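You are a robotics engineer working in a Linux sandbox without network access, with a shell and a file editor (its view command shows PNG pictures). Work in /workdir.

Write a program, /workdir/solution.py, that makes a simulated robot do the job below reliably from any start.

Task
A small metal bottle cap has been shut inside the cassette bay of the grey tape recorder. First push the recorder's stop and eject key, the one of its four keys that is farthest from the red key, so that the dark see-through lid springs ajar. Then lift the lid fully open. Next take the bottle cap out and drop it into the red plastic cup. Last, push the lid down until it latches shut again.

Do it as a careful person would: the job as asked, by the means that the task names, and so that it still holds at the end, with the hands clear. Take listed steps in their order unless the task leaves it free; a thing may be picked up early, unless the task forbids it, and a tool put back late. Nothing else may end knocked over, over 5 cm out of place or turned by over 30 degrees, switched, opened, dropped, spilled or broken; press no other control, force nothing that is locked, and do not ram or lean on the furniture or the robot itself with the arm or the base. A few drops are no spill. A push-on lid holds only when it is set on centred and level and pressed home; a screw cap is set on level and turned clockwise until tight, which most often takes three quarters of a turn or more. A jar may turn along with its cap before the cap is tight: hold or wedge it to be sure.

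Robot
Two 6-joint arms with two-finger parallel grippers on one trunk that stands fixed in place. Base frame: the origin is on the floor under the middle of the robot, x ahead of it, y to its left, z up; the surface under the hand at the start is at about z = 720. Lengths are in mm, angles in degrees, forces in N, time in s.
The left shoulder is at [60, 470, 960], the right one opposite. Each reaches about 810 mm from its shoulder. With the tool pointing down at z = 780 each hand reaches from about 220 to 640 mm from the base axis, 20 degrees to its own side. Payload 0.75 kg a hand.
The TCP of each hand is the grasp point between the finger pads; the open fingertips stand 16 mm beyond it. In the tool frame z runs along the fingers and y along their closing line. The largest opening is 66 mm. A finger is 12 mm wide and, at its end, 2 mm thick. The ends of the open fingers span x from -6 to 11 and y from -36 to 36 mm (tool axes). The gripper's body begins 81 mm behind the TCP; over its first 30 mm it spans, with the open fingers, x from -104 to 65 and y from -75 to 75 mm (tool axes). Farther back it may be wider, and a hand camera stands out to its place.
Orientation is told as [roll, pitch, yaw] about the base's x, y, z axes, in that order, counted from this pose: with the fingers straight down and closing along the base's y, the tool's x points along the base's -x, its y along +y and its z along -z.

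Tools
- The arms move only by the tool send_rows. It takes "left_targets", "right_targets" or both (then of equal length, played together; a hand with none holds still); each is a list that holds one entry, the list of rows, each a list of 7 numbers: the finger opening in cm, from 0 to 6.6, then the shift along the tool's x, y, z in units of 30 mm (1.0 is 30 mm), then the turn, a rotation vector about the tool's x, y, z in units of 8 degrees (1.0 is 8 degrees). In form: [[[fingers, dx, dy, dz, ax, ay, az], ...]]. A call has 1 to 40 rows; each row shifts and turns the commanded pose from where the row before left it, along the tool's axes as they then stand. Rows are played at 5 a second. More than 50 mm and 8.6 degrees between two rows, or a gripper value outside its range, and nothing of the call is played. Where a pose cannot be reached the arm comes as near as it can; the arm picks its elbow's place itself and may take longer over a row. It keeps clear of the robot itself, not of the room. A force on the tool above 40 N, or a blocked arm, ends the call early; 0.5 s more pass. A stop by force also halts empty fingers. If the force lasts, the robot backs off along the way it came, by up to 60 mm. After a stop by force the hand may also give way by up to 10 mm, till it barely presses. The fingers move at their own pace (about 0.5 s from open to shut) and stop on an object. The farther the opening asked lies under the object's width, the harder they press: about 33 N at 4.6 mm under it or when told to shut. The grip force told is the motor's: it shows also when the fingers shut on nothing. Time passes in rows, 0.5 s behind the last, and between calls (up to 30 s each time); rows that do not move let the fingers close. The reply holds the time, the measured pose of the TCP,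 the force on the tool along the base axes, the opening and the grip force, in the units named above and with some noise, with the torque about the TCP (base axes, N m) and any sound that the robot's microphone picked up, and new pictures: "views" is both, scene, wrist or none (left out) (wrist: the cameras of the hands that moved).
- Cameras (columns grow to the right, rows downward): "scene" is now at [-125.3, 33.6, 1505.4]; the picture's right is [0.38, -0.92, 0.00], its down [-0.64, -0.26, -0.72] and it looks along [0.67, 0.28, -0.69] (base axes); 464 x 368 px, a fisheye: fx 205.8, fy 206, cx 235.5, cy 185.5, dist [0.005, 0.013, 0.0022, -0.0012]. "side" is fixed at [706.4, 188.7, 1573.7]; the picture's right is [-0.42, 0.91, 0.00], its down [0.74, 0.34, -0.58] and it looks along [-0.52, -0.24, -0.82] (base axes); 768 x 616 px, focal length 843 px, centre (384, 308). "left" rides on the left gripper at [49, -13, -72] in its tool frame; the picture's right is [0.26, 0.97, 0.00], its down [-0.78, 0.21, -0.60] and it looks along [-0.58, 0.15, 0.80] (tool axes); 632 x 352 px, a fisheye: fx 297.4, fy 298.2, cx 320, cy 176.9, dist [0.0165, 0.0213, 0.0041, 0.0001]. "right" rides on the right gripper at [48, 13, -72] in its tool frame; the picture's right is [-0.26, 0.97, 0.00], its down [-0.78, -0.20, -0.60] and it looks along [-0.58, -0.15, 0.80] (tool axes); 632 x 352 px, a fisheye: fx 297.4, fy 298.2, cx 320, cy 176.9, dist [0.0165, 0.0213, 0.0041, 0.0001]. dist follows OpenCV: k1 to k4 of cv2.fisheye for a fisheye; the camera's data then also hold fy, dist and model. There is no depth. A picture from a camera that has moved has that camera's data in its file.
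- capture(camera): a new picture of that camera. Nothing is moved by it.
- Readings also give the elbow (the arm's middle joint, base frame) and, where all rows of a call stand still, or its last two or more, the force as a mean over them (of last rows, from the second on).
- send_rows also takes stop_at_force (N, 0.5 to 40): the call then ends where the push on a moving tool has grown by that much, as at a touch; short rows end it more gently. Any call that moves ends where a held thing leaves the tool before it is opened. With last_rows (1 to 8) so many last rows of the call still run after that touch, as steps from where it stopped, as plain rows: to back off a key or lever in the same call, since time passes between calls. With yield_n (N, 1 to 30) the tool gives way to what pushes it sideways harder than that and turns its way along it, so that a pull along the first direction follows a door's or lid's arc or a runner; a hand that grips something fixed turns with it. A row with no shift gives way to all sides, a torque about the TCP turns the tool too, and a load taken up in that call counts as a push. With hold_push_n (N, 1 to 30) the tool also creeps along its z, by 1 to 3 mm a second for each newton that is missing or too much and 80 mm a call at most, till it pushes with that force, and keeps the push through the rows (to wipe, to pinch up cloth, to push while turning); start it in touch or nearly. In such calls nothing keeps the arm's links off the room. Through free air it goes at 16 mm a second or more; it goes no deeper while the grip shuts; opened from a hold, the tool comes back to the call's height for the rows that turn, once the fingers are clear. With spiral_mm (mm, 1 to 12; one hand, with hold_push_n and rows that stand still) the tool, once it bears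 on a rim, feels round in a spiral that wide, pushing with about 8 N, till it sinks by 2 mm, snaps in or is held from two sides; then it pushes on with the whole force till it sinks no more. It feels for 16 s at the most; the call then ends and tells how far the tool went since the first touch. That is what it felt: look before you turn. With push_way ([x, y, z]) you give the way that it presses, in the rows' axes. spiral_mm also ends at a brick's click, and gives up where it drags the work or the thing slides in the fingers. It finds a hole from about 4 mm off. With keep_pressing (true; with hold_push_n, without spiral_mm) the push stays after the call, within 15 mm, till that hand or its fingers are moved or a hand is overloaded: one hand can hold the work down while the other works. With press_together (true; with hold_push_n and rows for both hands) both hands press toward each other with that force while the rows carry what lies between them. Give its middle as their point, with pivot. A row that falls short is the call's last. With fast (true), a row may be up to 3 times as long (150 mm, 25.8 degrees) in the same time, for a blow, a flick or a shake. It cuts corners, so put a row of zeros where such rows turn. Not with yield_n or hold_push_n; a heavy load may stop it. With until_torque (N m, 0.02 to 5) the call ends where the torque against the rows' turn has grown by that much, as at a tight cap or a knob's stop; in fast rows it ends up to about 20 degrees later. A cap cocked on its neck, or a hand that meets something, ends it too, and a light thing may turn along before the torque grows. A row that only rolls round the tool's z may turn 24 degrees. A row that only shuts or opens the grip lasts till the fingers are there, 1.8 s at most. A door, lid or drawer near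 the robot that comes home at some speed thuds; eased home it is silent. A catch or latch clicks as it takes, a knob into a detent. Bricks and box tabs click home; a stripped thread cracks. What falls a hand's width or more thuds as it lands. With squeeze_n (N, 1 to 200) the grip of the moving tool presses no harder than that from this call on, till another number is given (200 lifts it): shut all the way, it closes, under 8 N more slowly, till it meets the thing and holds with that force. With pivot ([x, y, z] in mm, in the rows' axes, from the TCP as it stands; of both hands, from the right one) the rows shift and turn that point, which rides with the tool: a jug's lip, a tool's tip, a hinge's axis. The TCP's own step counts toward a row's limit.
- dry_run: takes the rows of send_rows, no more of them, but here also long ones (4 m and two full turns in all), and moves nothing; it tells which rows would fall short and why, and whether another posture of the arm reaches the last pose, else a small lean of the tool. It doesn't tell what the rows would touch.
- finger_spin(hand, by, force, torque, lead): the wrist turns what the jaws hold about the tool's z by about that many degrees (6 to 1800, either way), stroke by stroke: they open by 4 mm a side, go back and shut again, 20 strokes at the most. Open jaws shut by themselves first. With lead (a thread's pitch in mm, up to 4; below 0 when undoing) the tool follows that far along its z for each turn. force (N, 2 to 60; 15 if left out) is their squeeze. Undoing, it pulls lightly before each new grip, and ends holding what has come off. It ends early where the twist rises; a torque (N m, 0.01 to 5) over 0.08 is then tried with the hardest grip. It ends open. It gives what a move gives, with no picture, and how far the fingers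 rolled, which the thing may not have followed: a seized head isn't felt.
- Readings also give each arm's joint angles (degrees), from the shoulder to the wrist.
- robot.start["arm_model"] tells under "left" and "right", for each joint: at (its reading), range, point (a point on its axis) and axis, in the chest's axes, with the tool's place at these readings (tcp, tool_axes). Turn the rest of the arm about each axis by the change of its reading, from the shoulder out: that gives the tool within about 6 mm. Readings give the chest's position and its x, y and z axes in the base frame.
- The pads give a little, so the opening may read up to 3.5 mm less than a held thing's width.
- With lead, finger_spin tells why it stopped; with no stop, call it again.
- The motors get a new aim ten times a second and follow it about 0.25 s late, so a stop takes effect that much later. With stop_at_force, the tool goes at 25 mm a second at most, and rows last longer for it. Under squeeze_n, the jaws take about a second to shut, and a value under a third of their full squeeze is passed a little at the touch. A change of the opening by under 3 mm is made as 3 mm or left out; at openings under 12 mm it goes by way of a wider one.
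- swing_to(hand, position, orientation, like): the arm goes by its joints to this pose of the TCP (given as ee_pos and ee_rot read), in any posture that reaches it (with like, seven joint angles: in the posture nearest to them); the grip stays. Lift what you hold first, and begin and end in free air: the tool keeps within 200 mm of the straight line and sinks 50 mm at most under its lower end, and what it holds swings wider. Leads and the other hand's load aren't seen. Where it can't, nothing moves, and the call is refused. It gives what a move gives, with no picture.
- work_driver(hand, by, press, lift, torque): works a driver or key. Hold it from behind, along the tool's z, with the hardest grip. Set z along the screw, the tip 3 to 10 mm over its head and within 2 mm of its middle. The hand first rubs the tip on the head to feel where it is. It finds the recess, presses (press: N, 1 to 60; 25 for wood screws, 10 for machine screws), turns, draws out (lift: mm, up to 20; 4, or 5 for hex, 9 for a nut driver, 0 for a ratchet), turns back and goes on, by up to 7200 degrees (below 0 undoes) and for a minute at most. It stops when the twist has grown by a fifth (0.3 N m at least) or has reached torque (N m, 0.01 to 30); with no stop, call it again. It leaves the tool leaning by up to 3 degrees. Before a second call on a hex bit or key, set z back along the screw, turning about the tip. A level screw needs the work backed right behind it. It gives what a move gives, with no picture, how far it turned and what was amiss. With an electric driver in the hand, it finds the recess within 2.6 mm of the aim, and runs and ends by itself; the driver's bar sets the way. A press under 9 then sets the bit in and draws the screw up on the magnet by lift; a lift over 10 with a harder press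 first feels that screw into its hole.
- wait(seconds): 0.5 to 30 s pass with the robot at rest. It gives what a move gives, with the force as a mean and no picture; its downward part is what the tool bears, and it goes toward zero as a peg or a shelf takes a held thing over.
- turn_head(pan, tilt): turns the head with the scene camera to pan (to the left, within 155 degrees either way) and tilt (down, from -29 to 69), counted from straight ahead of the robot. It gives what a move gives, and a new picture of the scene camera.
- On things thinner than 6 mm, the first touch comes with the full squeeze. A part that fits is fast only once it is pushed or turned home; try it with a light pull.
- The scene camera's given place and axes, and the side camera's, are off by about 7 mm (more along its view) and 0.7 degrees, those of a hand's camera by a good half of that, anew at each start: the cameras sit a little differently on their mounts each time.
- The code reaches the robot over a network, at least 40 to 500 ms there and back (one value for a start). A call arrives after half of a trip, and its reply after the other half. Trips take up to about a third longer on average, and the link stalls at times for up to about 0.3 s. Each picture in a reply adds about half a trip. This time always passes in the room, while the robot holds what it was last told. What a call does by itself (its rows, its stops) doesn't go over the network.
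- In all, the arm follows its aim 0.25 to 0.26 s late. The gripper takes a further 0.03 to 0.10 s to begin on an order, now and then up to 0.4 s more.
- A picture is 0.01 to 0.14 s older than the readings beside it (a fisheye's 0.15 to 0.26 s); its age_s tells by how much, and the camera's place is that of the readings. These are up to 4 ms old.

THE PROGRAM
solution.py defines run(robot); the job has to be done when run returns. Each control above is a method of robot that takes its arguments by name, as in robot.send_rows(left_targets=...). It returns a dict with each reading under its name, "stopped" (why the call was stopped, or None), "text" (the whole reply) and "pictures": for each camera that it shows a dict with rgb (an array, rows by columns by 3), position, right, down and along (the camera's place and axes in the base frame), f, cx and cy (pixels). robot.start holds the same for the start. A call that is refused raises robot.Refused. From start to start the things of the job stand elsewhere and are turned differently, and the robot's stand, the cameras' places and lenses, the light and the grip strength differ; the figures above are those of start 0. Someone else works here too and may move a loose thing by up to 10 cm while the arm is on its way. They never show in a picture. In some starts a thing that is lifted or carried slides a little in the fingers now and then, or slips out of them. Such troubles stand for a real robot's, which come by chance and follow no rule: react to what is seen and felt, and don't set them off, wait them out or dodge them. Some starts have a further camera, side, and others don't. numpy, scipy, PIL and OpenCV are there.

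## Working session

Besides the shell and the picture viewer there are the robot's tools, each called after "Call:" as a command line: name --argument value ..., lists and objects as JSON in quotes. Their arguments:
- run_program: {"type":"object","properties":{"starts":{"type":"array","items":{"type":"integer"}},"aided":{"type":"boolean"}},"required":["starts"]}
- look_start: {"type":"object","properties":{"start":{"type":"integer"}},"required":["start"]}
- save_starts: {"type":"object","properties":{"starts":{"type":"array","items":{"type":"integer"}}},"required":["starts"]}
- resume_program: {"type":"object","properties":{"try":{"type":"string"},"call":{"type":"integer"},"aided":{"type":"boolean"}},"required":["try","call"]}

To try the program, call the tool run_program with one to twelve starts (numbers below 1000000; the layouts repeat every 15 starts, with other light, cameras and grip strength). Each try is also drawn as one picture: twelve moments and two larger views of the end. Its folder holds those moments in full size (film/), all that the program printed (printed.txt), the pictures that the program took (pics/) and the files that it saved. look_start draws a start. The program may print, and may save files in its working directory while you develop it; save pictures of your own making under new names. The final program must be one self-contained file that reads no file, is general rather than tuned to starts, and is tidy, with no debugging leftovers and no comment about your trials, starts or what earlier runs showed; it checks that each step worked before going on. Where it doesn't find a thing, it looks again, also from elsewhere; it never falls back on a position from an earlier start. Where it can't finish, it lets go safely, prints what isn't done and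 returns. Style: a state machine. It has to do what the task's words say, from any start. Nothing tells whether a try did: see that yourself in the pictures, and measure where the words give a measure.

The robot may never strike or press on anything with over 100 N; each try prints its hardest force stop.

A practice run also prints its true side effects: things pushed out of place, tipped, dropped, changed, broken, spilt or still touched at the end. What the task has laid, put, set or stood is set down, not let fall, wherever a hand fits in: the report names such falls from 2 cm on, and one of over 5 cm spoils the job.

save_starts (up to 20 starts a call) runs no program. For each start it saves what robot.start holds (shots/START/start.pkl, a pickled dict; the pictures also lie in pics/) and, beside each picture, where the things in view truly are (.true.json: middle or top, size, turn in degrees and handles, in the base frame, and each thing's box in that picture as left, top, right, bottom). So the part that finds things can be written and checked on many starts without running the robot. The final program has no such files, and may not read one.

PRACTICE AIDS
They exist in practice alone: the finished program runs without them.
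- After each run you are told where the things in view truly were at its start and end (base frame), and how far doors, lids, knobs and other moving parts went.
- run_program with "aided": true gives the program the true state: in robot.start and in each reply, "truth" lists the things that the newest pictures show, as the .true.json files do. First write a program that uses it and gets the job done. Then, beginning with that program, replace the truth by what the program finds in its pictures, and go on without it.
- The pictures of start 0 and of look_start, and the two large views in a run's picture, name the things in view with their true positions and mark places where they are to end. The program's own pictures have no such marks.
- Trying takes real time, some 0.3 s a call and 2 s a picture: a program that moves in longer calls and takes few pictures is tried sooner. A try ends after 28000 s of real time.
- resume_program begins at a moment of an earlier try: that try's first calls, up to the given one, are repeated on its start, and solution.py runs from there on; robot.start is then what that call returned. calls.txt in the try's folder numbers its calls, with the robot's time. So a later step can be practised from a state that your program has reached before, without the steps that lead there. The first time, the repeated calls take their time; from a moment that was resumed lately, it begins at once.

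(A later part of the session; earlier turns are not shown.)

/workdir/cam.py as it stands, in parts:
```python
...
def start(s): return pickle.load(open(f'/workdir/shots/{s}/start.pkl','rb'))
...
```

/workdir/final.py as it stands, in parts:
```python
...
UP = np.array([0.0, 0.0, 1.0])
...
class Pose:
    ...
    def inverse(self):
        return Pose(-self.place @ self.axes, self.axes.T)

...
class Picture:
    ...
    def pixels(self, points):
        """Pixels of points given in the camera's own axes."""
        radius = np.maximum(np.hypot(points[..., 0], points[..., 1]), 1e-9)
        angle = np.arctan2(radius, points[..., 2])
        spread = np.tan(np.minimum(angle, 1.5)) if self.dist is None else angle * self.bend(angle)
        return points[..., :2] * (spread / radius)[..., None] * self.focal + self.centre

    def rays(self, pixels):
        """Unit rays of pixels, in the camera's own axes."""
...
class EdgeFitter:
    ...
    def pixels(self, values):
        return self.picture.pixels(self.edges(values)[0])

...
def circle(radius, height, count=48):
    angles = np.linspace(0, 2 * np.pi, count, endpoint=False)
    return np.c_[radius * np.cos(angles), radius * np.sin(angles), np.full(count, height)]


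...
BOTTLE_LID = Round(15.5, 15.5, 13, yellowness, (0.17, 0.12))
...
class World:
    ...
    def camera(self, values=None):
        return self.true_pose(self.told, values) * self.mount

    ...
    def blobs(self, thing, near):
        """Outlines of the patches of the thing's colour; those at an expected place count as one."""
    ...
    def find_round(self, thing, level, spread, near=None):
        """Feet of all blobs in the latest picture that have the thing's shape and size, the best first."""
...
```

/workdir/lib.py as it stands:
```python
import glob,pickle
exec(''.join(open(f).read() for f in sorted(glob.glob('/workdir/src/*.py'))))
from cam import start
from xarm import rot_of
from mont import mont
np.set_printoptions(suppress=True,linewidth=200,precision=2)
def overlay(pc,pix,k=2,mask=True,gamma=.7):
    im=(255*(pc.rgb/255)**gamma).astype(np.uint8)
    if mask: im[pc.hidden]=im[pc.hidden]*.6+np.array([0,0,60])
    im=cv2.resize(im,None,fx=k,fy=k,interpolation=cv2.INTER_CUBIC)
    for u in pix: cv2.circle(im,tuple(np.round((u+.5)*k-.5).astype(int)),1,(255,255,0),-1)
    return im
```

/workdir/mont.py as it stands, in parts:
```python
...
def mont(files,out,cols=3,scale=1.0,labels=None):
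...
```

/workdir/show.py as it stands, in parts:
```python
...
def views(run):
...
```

```bash
cd /workdir && head -130 runs/014_start3/printed.txt | cut -c1-200; cat show.py
```

```text
== prepare
  #1 t3 l move [ 330.  330. 1106.] err [-2.   2.5  4.9] w 66.1   
  #3 grip (66,) {} w 66.1 F 0.1 moved [ 0.7  0.6 -0.4] 
  #4 look  LID -0.0 cup [435, 133, 770] der [490, -130, 746]
== find_recorder
  #5 t8 r move [ 380. -130. 1016.] err [-0.9 -0.2  0.7] w 66.1   
  #6 look  LID -0.0 cup [435, 133, 770] der [490, -130, 746]
     fit True [ 494.7 -136.6  770.5   -3.1   -0.6   -1.1    1.     1.5    0.4   -0.6   -1.5] n 515 q 0.62
  #7 t14 r move [ 425.4 -143.7  975.1] err [0.3 0.3 0.5] w 66.1   
  #8 look  LID -0.0 cup [435, 133, 770] der [490, -130, 746]
     fit True [ 494.9 -135.7  770.7   -2.6   -0.7   -1.1   -0.2    0.9    0.1   -0.7   -1. ] n 408 q 0.62
== find_cup
  #9 t25 r move [ 355.4  -97.  1100.8] err [ 0.3 -0.2 -2.7] w 66.1   
  #10 look  LID -0.0 cup [435, 133, 770] der [490, -130, 746]
     fit True [ 494.8 -134.9  770.6   -1.9   -0.7    5.6   -0.9    1.3    0.2   -1.7    0. ] n 398 q 0.59
== press_key
  #11 t33 r move [ 447.  -124.1  935.1] err [-0.3 -1.1  0.7] w 66.1   
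  #12 look  LID -0.0 cup [435, 133, 770] der [490, -130, 746]
     fit True [ 494.9 -134.6  770.6   -1.6   -0.7   -0.3   -2.1    0.5   -0.    -0.8    0.1] n 397 q 0.64
  #13 t37 r move [ 565.3 -108.2  870.3] err [0.9 1.5 0.7] w 66.1   
  #14 look  LID -0.0 cup [435, 133, 770] der [490, -130, 746]
     fit True [ 494.9 -133.   770.6    0.1   -0.7    0.1   -6.     0.5   -0.4   -1.3    1.5] n 122 q 0.71
  #15 grip (0,) {} w 0.0 F 25.9 moved [ 1.1 -0.5  0.3] 
  #16 t42 r move [575.6 -87.4 835.2] err [ 0.4  0.8 -0.2] w 0.0   
  #17 look  LID -0.0 cup [435, 133, 770] der [490, -130, 746]
     fit True [ 494.9 -133.2  770.6   -0.1   -0.8   -1.1   -6.     0.1   -0.    -2.     1.4] n 158 q 0.70
  #18 t46 r move [585.7 -78.8 810.6] err [-1. -1. -0.] w 0.0   
  #19 look  LID -0.0 cup [435, 133, 770] der [490, -130, 746]
     fit True [ 495.  -133.1  770.6   -0.1   -0.9   -1.    -6.1    0.3    0.    -2.1    1.6] n 164 q 0.64
  #20 t49 r move [585.6 -78.7 790.5] err [2.7 1.3 5.9] w 0.0   
  #21 t50 r move [585.6 -78.7 786.5] err [3.5 1.8 7.1] w 0.0 click  
  #22 t53 r move [ 564.7 -100.2  870.5] err [-1.   0.1 -1.6] w 0.0 click  
  #23 t56 r move [ 483.2 -127.   916.1] err [ 1.  -0.1  4.2] w 62.3   
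  #24 look  LID 12.1 cup [435, 133, 770] der [490, -130, 746]
     fit True [ 495.  -132.7  770.6    0.5   10.1   -1.9   -1.3   -0.4    0.3   -1.1    2.6] n 301 q 0.66
== open_lid
  #25 t58 r move [ 524.9 -130.9  913.8] err [ 0.1  0.3 -1. ] w 62.3   
  #26 t60 r move [ 544.9 -130.9  863.8] err [-0.   0.6 -0.7] w 62.3   
  #27 look  LID 12.1 cup [435, 133, 770] der [490, -130, 746]
     fit True [ 495.  -132.7  770.6    0.5    9.8   -1.    -0.9   -1.4    0.1   -1.4    2.5] n 238 q 0.68
  #28 t63 r move [ 549.  -131.4  837.8] err [-1.  -0.2 -2.1] w 62.3   
  #29 look  LID 12.1 cup [435, 133, 770] der [490, -130, 746]
     fit True [ 495.  -132.7  770.6    0.4   10.2   -1.2   -0.3   -1.3    0.    -1.6    2.6] n 189 q 0.63
  #30 t66 r move [ 551.8 -132.   822.4] err [2.4 1.5 1.1] w 62.3   
  #31 look  LID 12.1 cup [435, 133, 770] der [490, -130, 746]
     fit True [ 495.  -132.7  770.6    0.4   10.2   -1.6   -0.3   -1.2   -0.1   -1.8    2.6] n 176 q 0.61
  #32 t69 r move [ 554.3 -131.9  810.6] err [ 0.1 -0.7  1. ] w 62.3   
  #33 grip (0,) {'squeeze': 8} w 39.9 F 4.9 moved [ 0.7  0.6 -0.1] 
  #34 t78 r move [ 438.  -132.9  863.3] err [ 2.5 -0.1  4.8] w 39.9   
  #35 grip (62.0,) {} w 61.9 F 0.1 moved [ 0.   0.1 -0.1] 
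  #36 t83 r move [ 417.8 -133.   915.4] err [-0.9 -1.2 -1.4] w 61.9   
  #37 t90 r move [ 517.5 -161.3  917.3] err [-1.1 -1.2  1. ] w 61.9   
  #38 look  LID 100.0 cap [508, -130, 757] cup [435, 133, 770] der [490, -130, 746]
     fit True [ 495.  -132.9  770.6    0.1  101.1    2.5   -6.5    0.8   -0.2   -2.1    1. ] n 299 q 0.68
== find_cap
  #39 t95 r move [ 513.2 -155.5  915.3] err [ 0.8 -0.4  0.9] w 66.1   
  #40 look  LID 100.0 cap [508, -130, 757] cup [435, 133, 770] der [490, -130, 746]
     fit True [ 494.9 -132.9  770.6    0.1  101.1    3.    -6.7    0.7   -0.1   -2.1    1.1] n 284 q 0.67
== take_cap
  plan_grasp [ 17.4  -0.7 -16.6] (np.float64(-2.2947182486859696), (30, 130)) 2.6s
  #41 t101 r move [ 511.7 -131.3  904.1] err [-0.3 -0.5 -2.8] w 42.2   
  #42 t103 r move [ 511.7 -131.3  814.5] err [ 0.4 -1.1 -0.3] w 42.2   
  #43 look  LID 100.0 cap [508, -130, 757] cup [435, 133, 770] der [490, -130, 746]
     fit True [ 494.9 -132.8  770.6    0.4  100.7    7.3   -6.1   -2.4    0.5   -1.8    0.8] n 253 q 0.62
  #44 t106 r move [ 509.2 -133.5  800.8] err [0.6 0.5 0.7] w 42.2   
  #45 look  LID 100.0 cap [508, -130, 757] cup [435, 133, 770] der [490, -130, 746]
     fit True [ 494.9 -132.8  770.6    0.3  100.5    7.8   -6.1   -2.9    0.6   -1.7    0.9] n 263 q 0.60
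  #46 t109 r move [ 507.9 -131.4  785.3] err [-0.2  0.1 -0.5] w 42.2   
  #47 look  LID 100.0 cap [508, -130, 757] cup [435, 133, 770] der [490, -130, 746]
     fit True [ 494.9 -132.8  770.6    0.2  100.4    8.2   -5.9   -3.5    0.8   -1.7    1.1] n 231 q 0.57
  #48 t112 r move [ 507.3 -130.8  777.7] err [ 0.  -0.   0.5] w 42.2   
  #49 look  LID 100.0 cap [508, -130, 757] cup [435, 133, 770] der [490, -130, 746]
     fit True [ 494.9 -132.8  770.6    0.1  100.3    8.    -5.7   -4.     1.    -1.7    1.2] n 203 q 0.58
  #50 t115 r move [ 508.2 -131.8  771.5] err [1.  1.9 1.6] w 42.2   
  #51 t116 r move [ 508.2 -131.8  769. ] err [1.4 1.6 4. ] w 42.2   
  #52 grip (0,) {'squeeze': 6} w 28.9 F 6.7 moved [ 0.1 -1.1  0.2] 
  #53 t122 r move [ 508.2 -131.8  793. ] err [-0.3  0.8  0.3] w 28.9   
  #54 t125 r move [ 508.2 -131.8  903.9] err [-0.4  1.8  5.3] w 28.9   
== drop_cap
  plan_release [451.3 146.  718.6] None [ 50.   57.6 137.6] 0.1s
  #55 t128 r move [436.7 141.4 902.8] err [ 0.7 -1.1 -5.2] w 28.9   
  #56 look  LID 100.0 cap [447, 146, 890] cup [435, 133, 770] der [490, -130, 746]
  #57 t130 r move [428.  125.2 867.9] err [-0.5 -1.  -3.8] w 28.9   
  #58 look  LID 100.0 cap [437, 130, 857] cup [435, 133, 770] der [490, -130, 746]
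  #59 t132 r move [431.1 145.6 847.9] err [-0.2  0.1  1.2] w 28.9   
  #60 grip (44,) {} w 44.1 F 0.1 moved [ 0.2 -0.3  0. ] thud
  #61 t136 r move [431.1 145.6 902.9] err [-1.7  0.1 -2.2] w 44.1   
== check_cup
  #62 t139 r move [413.6 120.2 972.6] err [ 0.2 -0.2 -1.2] w 44.1   
check_cup: OutOfReach()
== back_off
  #63 grip (66,) {} w 66.1 F 0.1 moved [-2.6 -0.2 -0.8] 
  #64 t142 r move [411.2 119.8 990.6] err [-1.3  0.  -0.6] w 66.1   
== find_recorder
  #66 t148 r move [ 372.  -124.3 1020. ] err [-0.4  0.8  1.9] w 66.1   
  #67 look  LID 100.0 cup [435, 133, 770] der [490, -130, 746]
     fit True [ 499.2 -132.4  771.6    0.1  100.3    1.1    0.9    0.4    0.1   -1.1    1.6] n 587 q 0.64
  #68 t153 r move [ 428.1 -143.4  977.2] err [1.4 0.2 1.6] w 66.1   
  #69 look  LID 100.0 cup [435, 133, 770] der [490, -130, 746]
     fit True [ 499.1 -132.   771.6    0.2  101.2    2.2    0.2    0.6    0.1   -1.2    1.7] n 470 q 0.63
== find_cap
  #70 t161 r move [ 517.7 -161.2  916.4] err [2.1 0.4 0.1] w 66.1   
  #71 look  LID 100.0 cup [435, 133, 770] der [490, -130, 746]
     fit True [ 499.  -131.2  771.5    0.9  101.     7.6   -4.2    1.6   -0.3   -2.     1.7] n 293 q 0.68
find_cap: OutOfReach()
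== back_off
  #72 grip (66,) {} w 66.1 F 0.1 moved [ 0.2 -0.1 -0.3] 
  #73 t165 r move [ 520.  -160.9  947.9] err [-1.2 -2.  -0.4] w 66.1   
== find_recorder
  #75 t171 r move [ 372.4 -125.8 1014.3] err [-0.5 -1.5 -0.3] w 66.1   
  #76 look  LID 100.0 cup [435, 133, 770] der [490, -130, 746]
     fit True [ 500.1 -134.   772.1   -0.   100.9    1.2   -0.8   -0.1    0.1   -1.5    1.5] n 578 q 0.65
  #77 t177 r move [ 429.  -143.2  978.3] err [-0.2 -0.3  0.6] w 66.1   
  #78 look  LID 100.0 cup [435, 133, 770] der [490, -130, 746]
     fit True [ 499.9 -133.6  771.9    0.   101.4    2.4   -1.4    0.7    0.2   -1.3    1.6] n 469 q 0.63
== find_cap
  #79 t185 r move [ 518.2 -161.3  916.7] err [ 0.3  0.4 -0.9] w 66.1   
  #80 look  LID 100.0 cup [435, 133, 770] der [490, -130, 746]
     fit True [ 499.8 -132.9  771.9    0.6  101.3    7.6   -5.9    2.2   -0.4   -2.2    1.4] n 297 q 0.68
find_cap: OutOfReach()
== back_off
  #81 grip (66,) {} w 66.1 F 0.1 moved [0.5 0.2 0.1] 
  #82 t189 r move [ 519.  -160.7  947.7] err [-0.8 -1.6  0.5] w 66.1   
== find_recorder
  #84 t195 r move [ 372.4 -124.1 1013.8] err [-1.9 -2.4 -0.2] w 66.1   
  #85 look  LID 100.0 cup [435, 133, 770] der [490, -130, 746]
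     fit True [ 500.3 -134.4  772.1   -0.2  101.1    1.2   -0.6   -0.1    0.1   -1.5    1.3] n 584 q 0.64
  #86 t202 r move [ 429.1 -143.5  978.3] err [1.5 1.1 0.3] w 66.1   
  #87 look  LID 100.0 cup [435, 133, 770] der [490, -130, 746]
     fit True [ 500.1 -134.   772.    -0.   101.4    2.7   -1.4    0.4    0.1   -1.4    1.4] n 474 q 0.64
from lib import *
import sys
class Fake:
    def __init__(s,st): s.start=st
    def capture(s,camera): return s.r
def views(run):
    L=pickle.load(open(f'/workdir/runs/{run}/log.pkl','rb')); rb=Fake(L[0]['r']); Ws={}
    for e in L:
        if 'world' in e:
            w=e['world']; side=w['side']
            if side not in Ws: Ws[side]=World(rb,Arm(rb,side))
            W=Ws[side]; W.values=w['values'].copy(); W.covariance=w['cov'].copy(); W.mount=Pose(*w['mount']); W.told=Pose(*w['told'])
            W.picture=Picture(e['r']['pictures'][side]); W.picture.hidden|=Fingers.mask(W.picture,W.mount,w['width'],w.get('holding',15<w['width']<36))
            W.cup=w.get('cup'); W.bottle=w.get('bottle')
            yield e,W
if __name__=='__main__':
    run=sys.argv[1]; sel=[int(x) for x in sys.argv[2].split(',')] if len(sys.argv)>2 and sys.argv[2]!='all' else None; k=float(sys.argv[3]) if len(sys.argv)>3 else 1; cols=int(sys.argv[4]) if len(sys.argv)>4 else 3
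    ims=[];lab=[]
    for e,W in views(run):
        if sel and e['n'] not in sel: continue
        v=e['fit']['values'] if 'fit' in e else W.values
        ims.append(overlay(W.picture,W.fitter(v,W.covariance).outline(v)[1][::1 if k>1.2 else 2] if 'fit' in e else [],k,mask=False)); lab.append(str(e['n']))
    mont(ims,'/workdir/v/a.png',cols,labels=lab)
```

```bash
cd /workdir && sed -n 40,125p runs/014_start1/printed.txt | cut -c1-200
```

```text
  #27 t64 r move [ 548.4 -186.8  837.6] err [-0.   0.2 -0.1] w 61.4   
  #28 look  LID 12.2 cup [321, 56, 770] der [490, -180, 746]
     fit True [ 483.6 -188.6  771.9    0.8   10.2  -12.1   -0.4    0.5   -1.9   -5.2    4.6] n 200 q 0.64
  #29 t67 r move [ 551.3 -187.5  822.1] err [-0.4  0.4 -0.8] w 61.4   
  #30 look  LID 12.2 cup [321, 56, 770] der [490, -180, 746]
     fit True [ 483.6 -188.6  771.9    0.7   10.3  -12.3   -0.4    0.3   -1.9   -5.5    4.7] n 168 q 0.61
  #31 t70 r move [ 553.5 -187.5  810.5] err [-0.3  0.5  0.2] w 61.4   
  #32 grip (0,) {'squeeze': 8} w 40.0 F 7.1 moved [ 2.  -0.1 -0.5] 
  #33 t78 r move [ 437.3 -189.   863.1] err [ 8.  -9.1  4.3] w 40.0   
  #34 grip (62.0,) {} w 62.0 F 0.0 moved [-7.4  8.3 -3.1] 
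  #35 t83 r move [ 417.1 -189.3  915.3] err [ 0.2 -0.8 -0.9] w 62.0   
  #36 t90 r move [ 517.  -217.1  917.1] err [-0.2 -0.6  0.8] w 62.0   
  #37 look  LID 100.0 cap [506, -180, 757] cup [321, 56, 770] der [488, -180, 746]
     fit True [ 483.5 -188.8  771.9    0.4  100.5   -7.5   -8.4   -1.7   -2.9   -4.8    2. ] n 310 q 0.70
== find_cap
  #38 t95 r move [ 511.9 -209.3  919. ] err [ 0.6 -0.2  1.3] w 66.0   
  #39 look  LID 100.0 cap [506, -180, 757] cup [321, 56, 770] der [488, -180, 746]
     fit True [ 483.4 -188.8  771.9    0.4  100.7   -6.5   -9.6   -2.8   -2.4   -4.6    2.3] n 287 q 0.72
== take_cap
  plan_grasp [ 17.7  -0.8 -16.4] (np.float64(-0.5130684481896205), (25, 135)) 3.0s
  #40 t101 r move [ 509.5 -183.1  909.2] err [ 0.3 -1.3 -0.6] w 41.9   
  #41 t104 r move [ 509.5 -183.1  819.8] err [ 0.3 -0.4 -0.4] w 41.9   
  #42 look  LID 100.0 cap [506, -180, 757] cup [321, 56, 770] der [488, -180, 746]
     fit True [ 483.4 -188.7  771.9    0.5  100.3   -4.   -10.2   -7.8   -2.1   -4.     2.2] n 248 q 0.64
  #43 t106 r move [ 508.5 -183.8  807.6] err [ 0.2 -0.9 -1.1] w 41.9   
  #44 look  LID 100.0 cap [506, -180, 757] cup [321, 56, 770] der [488, -180, 746]
     fit True [ 483.4 -188.7  771.9    0.4  100.2   -3.5  -10.2   -8.1   -1.6   -4.     2.4] n 234 q 0.63
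  #45 t110 r move [ 507.1 -181.9  792. ] err [-0.4 -1.5 -0.8] w 41.9   
  #46 look  LID 100.0 cap [506, -180, 757] cup [321, 56, 770] der [488, -180, 746]
     fit True [ 483.4 -188.7  771.9    0.4  100.2   -3.8  -10.2   -8.4   -1.6   -4.1    2.4] n 216 q 0.60
  #47 t112 r move [ 507.  -181.4  784.2] err [-0.3  1.   0.6] w 41.9   
  #48 look  LID 100.0 cap [506, -180, 757] cup [321, 56, 770] der [488, -180, 746]
     fit True [ 483.4 -188.7  771.9    0.3  100.2   -3.9  -10.3   -8.7   -1.6   -4.1    2.4] n 187 q 0.58
  #49 t115 r move [ 507.  -181.2  777. ] err [0.8 1.3 2.5] w 41.5   
  #50 grip (0,) {'squeeze': 6} w 29.1 F 5.7 moved [ 1.3  0.5 -0.1] 
  #51 t120 r move [ 507.  -181.2  798.5] err [ 0.7 -0.1  2.3] w 29.1   
  #52 t122 r move [ 507.  -181.2  910.1] err [ 0.7 -0.3  2.4] w 29.1   
== drop_cap
  plan_release [315.2  44.1 719.9] None [ 20.   63.6 163.6] 0.1s
  #53 t125 r move [316.7  49.5 913.6] err [-0.7  0.4 -1.1] w 29.1   
  #54 look  LID 100.0 cap [323, 60, 901] cup [321, 56, 770] der [488, -180, 746]
  #55 t128 r move [318.3  40.6 878.6] err [-1.8  0.  -1.6] w 29.1   
  #56 look  LID 100.0 cap [324, 50, 866] cup [321, 56, 770] der [488, -180, 746]
  #57 t130 r move [319.3  41.9 858.6] err [-0.9 -0.6 -0.6] w 29.1   
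  #58 grip (44,) {} w 44.0 F 0.1 moved [ 1.4 -0.2 -1.3] 
  #59 t133 r move [319.3  41.9 913.6] err [ 1.1 -0.4  0.1] w 44.0   
== check_cup
  #60 t136 r move [320.4  41.5 978.6] err [ 0.3 -0.2  0.9] w 44.0   
  #62 t146 r move [315.2  34.6 997.7] err [-1.6  1.7 -0.3] w 66.0   
  #63 look  LID 100.0 cap [322, 46, 727] cup [321, 56, 770] der [488, -180, 746]
     fit True [ 483.7 -188.3  771.9    1.7  100.2   -2.3   -1.1   -6.3   -1.5   -1.7    3.7] n 84 q 0.69
in cup [] [] [array([312.2,  38.9, 714.1]), array([312. ,  38.8, 710.8]), array([312. ,  38.6, 703. ])]
== close_lid
  #64 t152 r move [ 416.3 -199.3  984.2] err [0.2 0.4 0.5] w 66.0   
  #65 look  LID 100.0 cup [321, 56, 770] der [488, -180, 746]
     fit True [ 483.7 -188.3  771.9    1.6  100.5   -8.3   -5.5   -0.4   -1.4   -4.5    4.3] n 485 q 0.65
  #66 t158 r move [ 417.  -184.9  914.9] err [-0.9 -0.8 -0.8] w 23.9   
  #67 t162 r move [ 417.  -184.9  844.9] err [-1.2  2.   0.1] w 0.0   
  #68 look  LID 100.0 cup [321, 56, 770] der [488, -180, 746]
     fit True [ 483.7 -188.4  771.9    1.5  100.6  -11.8   -1.    -9.8   -1.3   -0.6    7.2] n 131 q 0.45
  #69 t168 r move [ 536.9 -186.3  817.2] err [-1.2 -1.7 -1.3] w 0.0   
  #70 t170 r move [ 540.7 -186.2  803.5] err [-0.8 -1.8 -1.8] w 0.0   
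  #71 t171 r move [ 540.7 -186.2  798.5] err [-0.5 -2.1 -2.1] w 0.0   
  #72 t172 r move [ 540.7 -186.2  793.5] err [ 0.6 -2.  -1.2] w 0.0 click  
  #73 t175 r move [ 540.7 -186.2  859.5] err [ 1.3 -3.6 -0.3] w 0.0   
  #74 t177 r move [ 482.7 -187.7  927.5] err [-1.1  1.   0.3] w 65.7   
  #75 look  LID 0.4 cup [321, 56, 770] der [488, -180, 746]
     fit True [ 483.7 -188.3  771.9    1.6   -0.7  -10.2   -1.4    0.5   -1.7   -4.7    5.4] n 317 q 0.71
== finish
  #76 t181 r move [ 481.6 -186.7  979.4] err [ 0.  -0.2  0.8] w 65.7   
The cap is in the cup and the lid is latched.
                                                                                                                                                                                                        
prepare find_recorder find_cup press_key open_lid find_cap take_cap drop_cap check_cup close_lid finish
```

View /workdir/runs/014_start1/film.png

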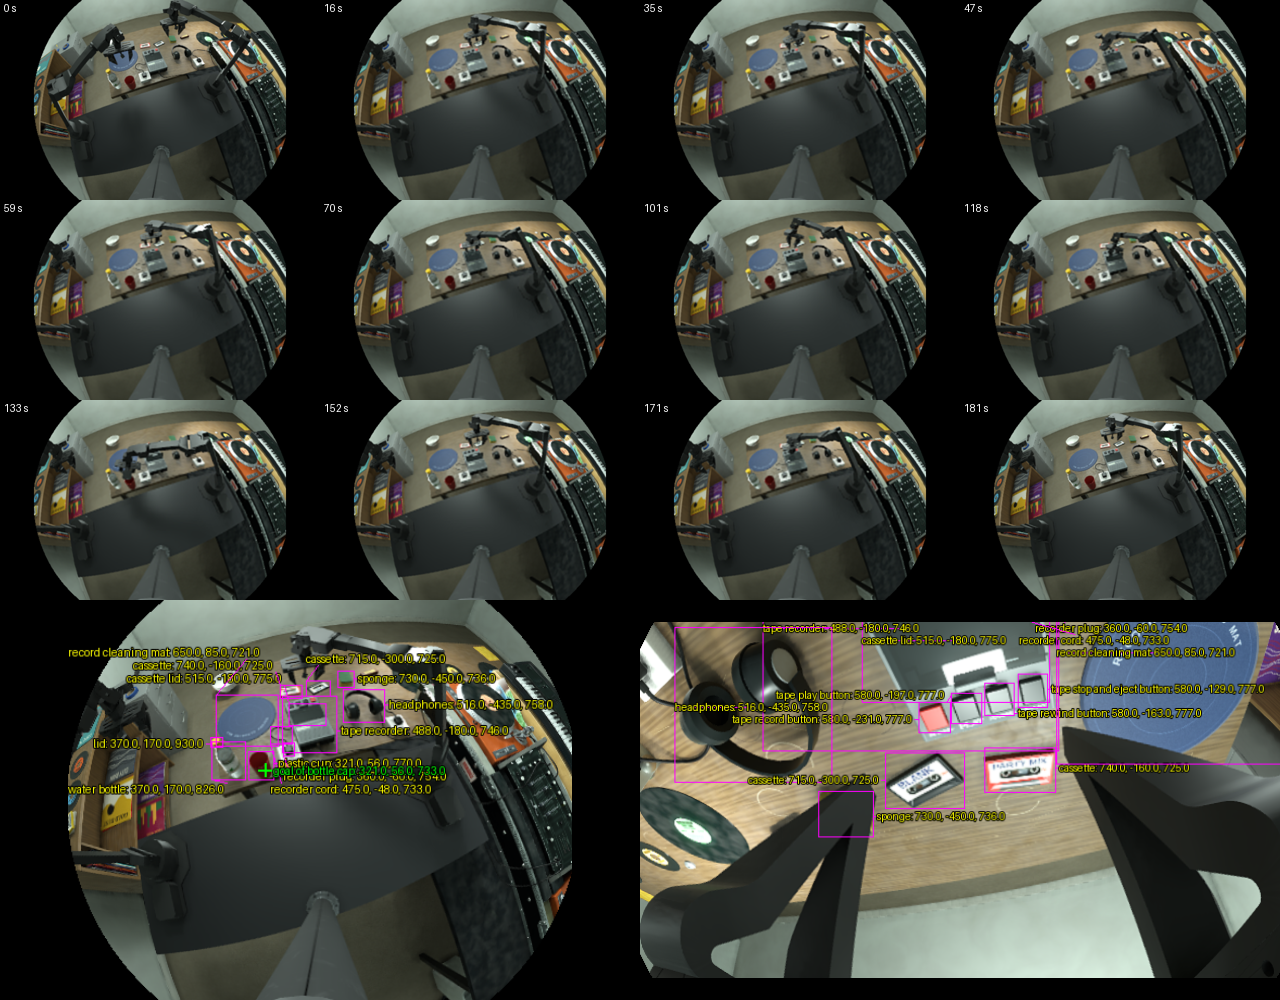

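```bash
cd /workdir && python3 show.py 014_start1 9,10,54,56,63,68 1 2 && cp v/a.png v/b.png && python3 show.py 014_start3 10,56,58,67 1 2
```

```text
(no output)
```

View /workdir/v/b.png

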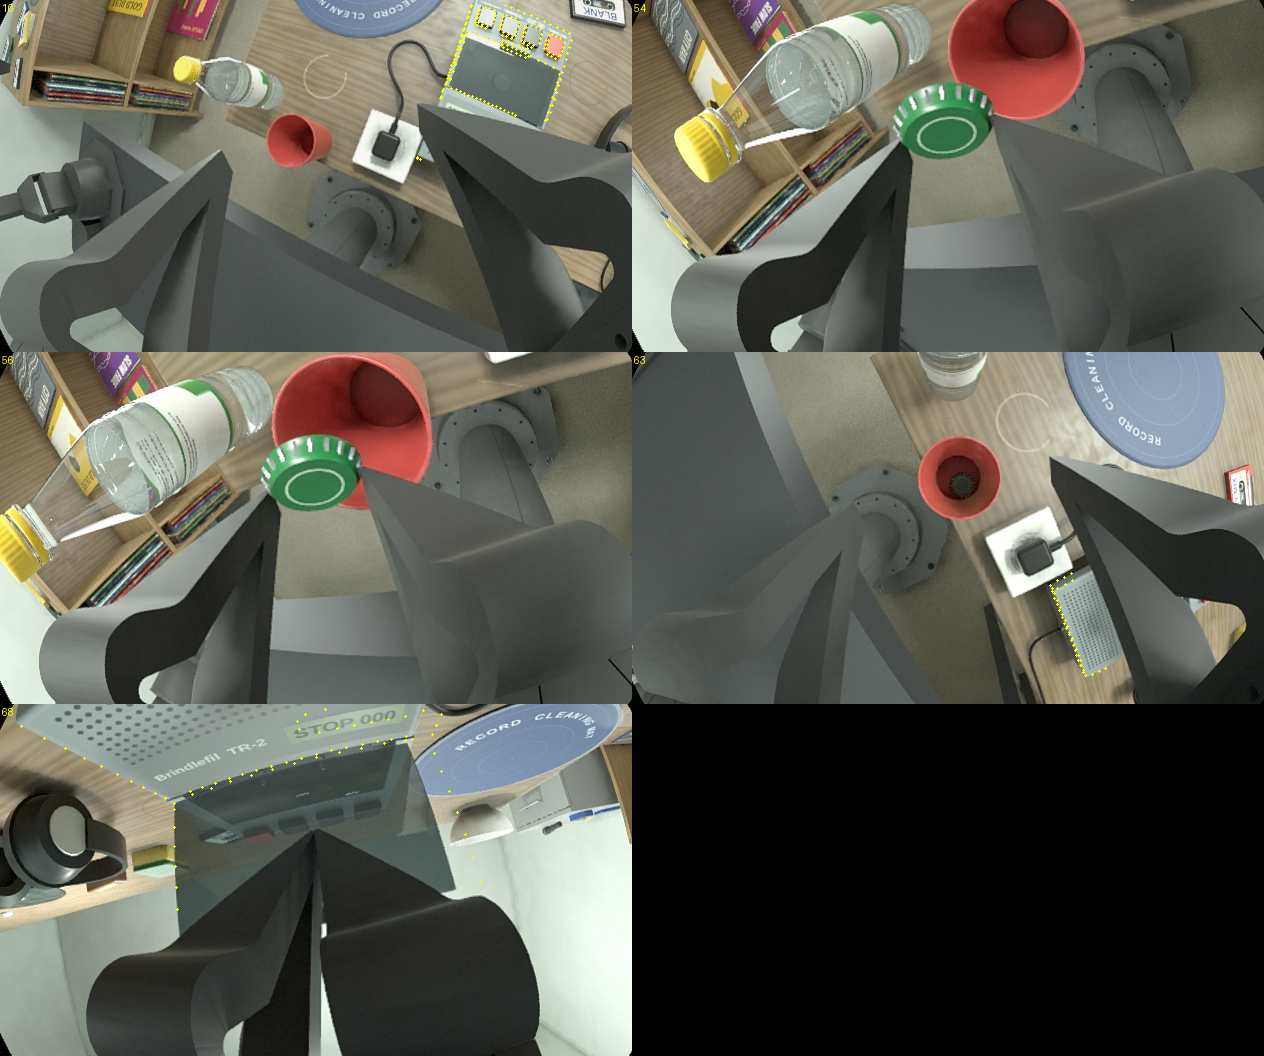

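View /workdir/v/a.png

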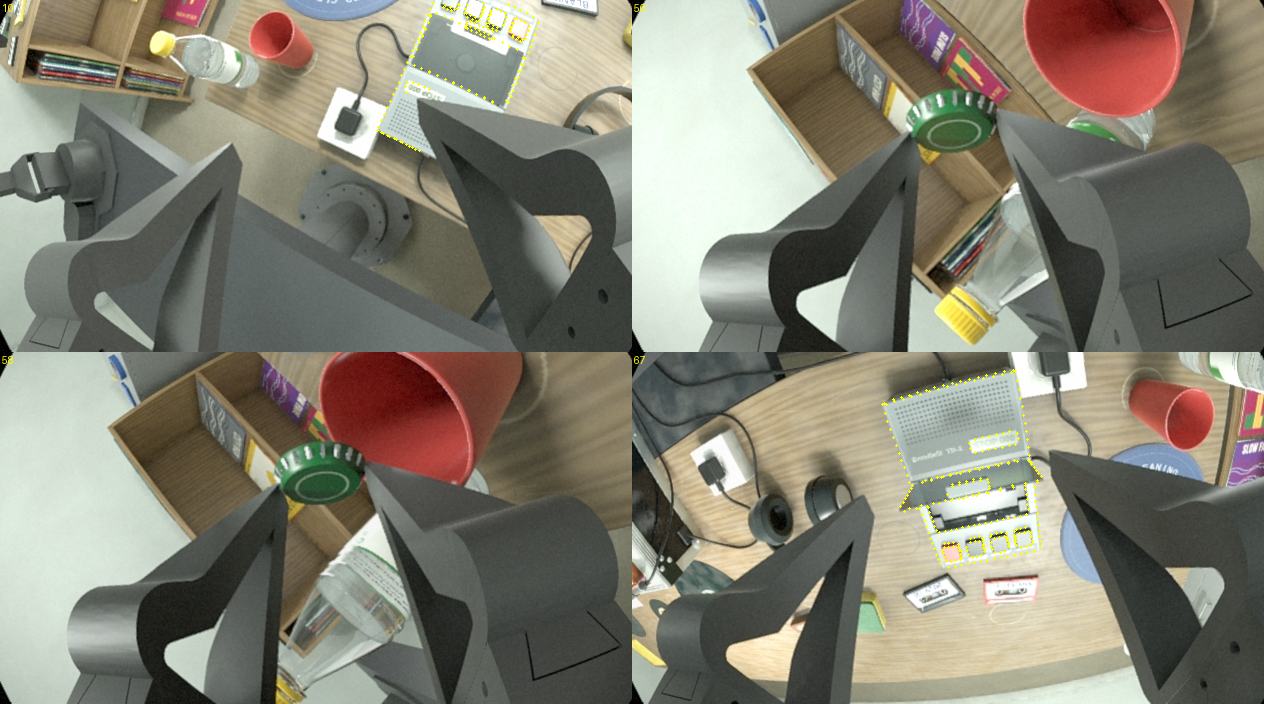

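```bash
cd /workdir && cat lib.py mont.py && cat > t23.py <<'EOF'
from show import *
for run in ('014_start1','014_start3'):
    for e,W in views(run):
        if e['n'] not in (10,54,56,58): continue
        if 'fit' in e: W.values=e['fit']['values']
        b=[t for t in e['r']['truth'] if t['name']=='lid']
        print(run,e['n'],b and b[0]['centre'], b and b[0].get('size'), W.find_round(BOTTLE_LID,W.table+203,6), W.find_round(BOTTLE_LID,W.table+203,20))
        for px in W.blobs(BOTTLE_LID,None):
            ray=W.camera().axes@W.picture.rays(px.mean(0)); c=W.camera().place
            print('   blob',px.mean(0),np.ptp(px,axis=0),c+ray*(930-c[2])/ray[2])
EOF
python3 t23.py; python3 - <<'EOF'
import pickle
s=pickle.load(open('/workdir/shots/0/start.pkl','rb')); print(s['arm_model']['right']['range'])
EOF
```

```text
import glob,pickle
exec(''.join(open(f).read() for f in sorted(glob.glob('/workdir/src/*.py'))))
from cam import start
from xarm import rot_of
from mont import mont
np.set_printoptions(suppress=True,linewidth=200,precision=2)
def overlay(pc,pix,k=2,mask=True,gamma=.7):
    im=(255*(pc.rgb/255)**gamma).astype(np.uint8)
    if mask: im[pc.hidden]=im[pc.hidden]*.6+np.array([0,0,60])
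    im=cv2.resize(im,None,fx=k,fy=k,interpolation=cv2.INTER_CUBIC)
    for u in pix: cv2.circle(im,tuple(np.round((u+.5)*k-.5).astype(int)),1,(255,255,0),-1)
    return im
import sys,numpy as np
from PIL import Image, ImageDraw
def mont(files,out,cols=3,scale=1.0,labels=None):
    ims=[Image.open(f).convert('RGB') if isinstance(f,str) else Image.fromarray(f) for f in files]
    ims=[i.resize((int(i.width*scale),int(i.height*scale)),Image.LANCZOS) for i in ims]
    w=max(i.width for i in ims);h=max(i.height for i in ims)
    rows=(len(ims)+cols-1)//cols
    M=Image.new('RGB',(w*cols,h*rows))
    d=ImageDraw.Draw(M)
    for k,i in enumerate(ims):
        M.paste(i,((k%cols)*w,(k//cols)*h))
        lab=labels[k] if labels else (files[k][-40:] if isinstance(files[k],str) else str(k))
        d.text(((k%cols)*w+2,(k//cols)*h+2),lab,fill=(255,255,0))
    M.save(out)
if __name__=='__main__':
    mont(sys.argv[4:],sys.argv[1],int(sys.argv[2]),float(sys.argv[3]))
014_start1 10 [370.0, 170.0, 930.0] [32.0, 32.0, 13.0] [] []
   blob [185.22  70.36] [30. 27.] [360.22 151.65 930.  ]
   blob [26.38 29.2 ] [10. 34.] [334.79 886.08 930.  ]
   blob [127.64   6.88] [40. 17.] [423.54 329.22 930.  ]
   blob [25.54 30.01] [14. 36.] [331.82 893.58 930.  ]
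   blob [122.12  52.59] [173.  96.] [355.4  302.05 930.  ]
014_start1 54 [370.0, 170.0, 930.0] [32.0, 32.0, 13.0] [array([365.6 , 147.41, 908.88]), array([364.49, 138.77, 912.38])] [array([365.63, 147.58, 908.81]), array([364.52, 138.92, 912.32])]
   blob [ 45.77 232.44] [23. 27.] [346.34 369.86 930.  ]
   blob [ 73.68 145.72] [60. 68.] [358.98 102.53 930.  ]
   blob [ 94.31 101.66] [40. 45.] [360.07  69.09 930.  ]
   blob [64.35 61.24] [21. 44.] [374.39  71.32 930.  ]
   blob [ 46.68 233.58] [26. 31.] [344.78 370.54 930.  ]
   blob [151.88 166.51] [142. 117.] [337.69  63.69 930.  ]
   blob [ 73.08 145.22] [65. 72.] [359.28 102.75 930.  ]
   blob [ 94.91 100.82] [44. 51.] [360.04  68.53 930.  ]
   blob [72.5  59.77] [42. 54.] [371.91  66.82 930.  ]
   blob [145.12  34.62] [12. 14.] [358.93  37.78 930.  ]
   blob [20.22 59.14] [43. 76.] [394.74 100.72 930.  ]
   blob [88.45 33.36] [53. 78.] [370.68  53.76 930.  ]
014_start1 56 [370.0, 170.0, 930.0] [32.0, 32.0, 13.0] [] []
   blob [ 22.84 203.27] [48. 96.] [342.94  -9.82 930.  ]
   blob [ 84.9 123.3] [23. 38.] [342.67 -12.86 930.  ]
   blob [54.31 64.47] [19. 43.] [342.88 -12.91 930.  ]
   blob [137.68  38.19] [11. 13.] [342.68 -13.33 930.  ]
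   blob [123.02 199.09] [75. 65.] [342.39 -12.72 930.  ]
   blob [ 23.4  204.39] [ 49. 100.] [342.93  -9.79 930.  ]
   blob [187.06 144.93] [72. 64.] [342.43 -13.27 930.  ]
   blob [ 80.39 112.46] [30. 61.] [342.7  -12.88 930.  ]
   blob [59.76 61.99] [33. 53.] [342.86 -12.95 930.  ]
   blob [137.45  38.26] [14. 15.] [342.68 -13.33 930.  ]
   blob [14.24 64.14] [33. 62.] [343.1  -12.56 930.  ]
   blob [147.93  10.93] [13. 22.] [342.69 -13.4  930.  ]
   blob [68.09 23.91] [43. 67.] [342.88 -13.11 930.  ]
014_start3 10 [370.0, 220.0, 930.0] [32.0, 32.0, 13.0] [] []
   blob [157.83  45.19] [28. 27.] [378.32 217.31 930.  ]
   blob [628.6  35. ] [ 7. 22.] [ 554.2  -264.44  930.  ]
   blob [628.12  35.28] [ 8. 27.] [ 553.66 -264.01  930.  ]
   blob [114.45  42.76] [157.  81.] [363.49 331.01 930.  ]
   blob [21.08 13.7 ] [13. 26.] [363.6  976.53 930.  ]
014_start3 56 [370.0, 220.0, 930.0] [32.0, 32.0, 13.0] [] []
   blob [332.26 314.65] [58. 57.] [473.56 -12.16 930.  ]
   blob [257.07  99.05] [14. 35.] [443.21  47.88 930.  ]
   blob [329.29  62.1 ] [13. 11.] [444.44  51.15 930.  ]
   blob [325.51 305.1 ] [69. 71.] [466.23  -0.48 930.  ]
   blob [329.87 219.44] [74. 85.] [447.02  45.34 930.  ]
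   blob [386.38 101.03] [23. 15.] [445.41  51.5  930.  ]
   blob [329.37  62.05] [16. 13.] [444.45  51.15 930.  ]
   blob [218.46  67.49] [156. 145.] [441.56  47.29 930.  ]
014_start3 58 [370.0, 220.0, 930.0] [32.0, 32.0, 13.0] [] []
   blob [294.77 345.77] [10. 13.] [328.2  305.21 930.  ]
   blob [248.97 103.82] [13. 33.] [400.18 -69.14 930.  ]
   blob [296.05 345.1 ] [11. 13.] [323.77 315.14 930.  ]
   blob [301.7  243.45] [18. 35.] [ 478.07 -223.18  930.  ]
   blob [330.11 192.91] [28. 21.] [446.99 -68.47 930.  ]
   blob [211.58  74.19] [157. 154.] [374.23 -80.46 930.  ]
[[-175.0, 175.0], [-104.0, 70.0], [0.0, 0.0], [2.0, 178.0], [-175.0, 175.0], [-105.0, 126.0], [-175.0, 175.0]]
```

```bash
cd /workdir && cat > t24.py <<'EOF'
from show import *
ims=[]
for run in ('014_start1','014_start3'):
    for e,W in views(run):
        if e['n'] not in (10,): continue
        if 'fit' in e: W.values=e['fit']['values']
        px=next(iter(W.blobs(BOTTLE_LID,None)))
        c=W.camera().place; ray=W.camera().axes@W.picture.rays((px.max(0)+px.min(0))/2); p=c+ray*(930-c[2])/ray[2]
        o=W.picture.pixels(W.camera().inverse()(BOTTLE_LID.hull+p-UP*6.5))
        im=overlay(W.picture,np.vstack([o]),8,mask=False,gamma=1); u=(px.mean(0)*8).astype(int)
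        for q in px: cv2.circle(im,tuple(np.round((q+.5)*8-.5).astype(int)),1,(0,0,255),-1)
        ims.append(im[max(u[1]-200,0):u[1]+200,u[0]-200:u[0]+400])
mont(ims,'v/a.png',2)
EOF
python3 t24.py
```

```text
(no output)
```

View /workdir/v/a.png

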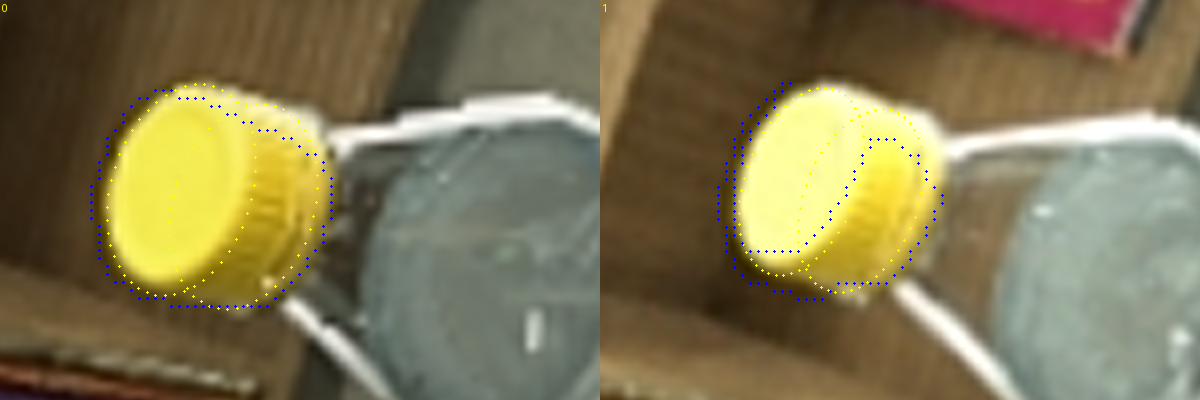

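```bash
cd /workdir && ls runs; grep -n -i -E "left the|SHORT|leaves|thud" runs/013_start*/printed.txt | cut -c1-260 | head -50
```

```text
002_start0
003_start1
004_start3
005_start3
006_start1
007_start3
008_start0
008_start1
008_start3
009_start3
010_start3
011_start3
012_start0
012_start1
012_start2
013_start0
013_start1
013_start2
013_start3
013_start4
013_start5
013_start6
013_start7
014_start1
014_start3
runs/013_start1/printed.txt:113:  #78 t192 r move [322.7  38.  942.3] err [25.  -0.9 13.5] w 0.3 thud stopped in row 9 (right hand): the held thing left the tool; the commanded pose is now the measured one SHORT
runs/013_start3/printed.txt:133:  #90 t215 r move [ 380. -130. 1016.] err [-0.3  0.2  1.4] w 12.2 thud stopped in row 34 (right hand): the held thing left the tool; the commanded pose is now the measured one SHORT
runs/013_start4/printed.txt:72:  #50 t117 r move [ 455.7 -129.4  810.8] err [  1.6   0.9 -11.2] w 0.0  stopped in row 7 (right hand): the held thing left the tool; the commanded pose is now the measured one SHORT
runs/013_start4/printed.txt:124:  #84 t206 r move [372.6 143.8 916.9] err [  9.6 -40.1  33.9] w 0.0 thud stopped in row 8 (right hand): the held thing left the tool; the commanded pose is now the measured one SHORT
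runs/013_start6/printed.txt:165:  #112 t256 r move [345.1 130.1 912.6] err [ 0.1 -0.1  2. ] w 27.0  stopped in row 4 (right hand): the force on the tool passed its limit at 40 N (the readings are from after the stop); the commanded pose is now the measured one
runs/013_start7/printed.txt:101:  #70 t188 r move [ 380. -130. 1016.] err [-25.3  90.  -38.5] w 0.0 thud stopped in row 18 (right hand): the held thing left the tool; the commanded pose is now the measured one SHORT
```

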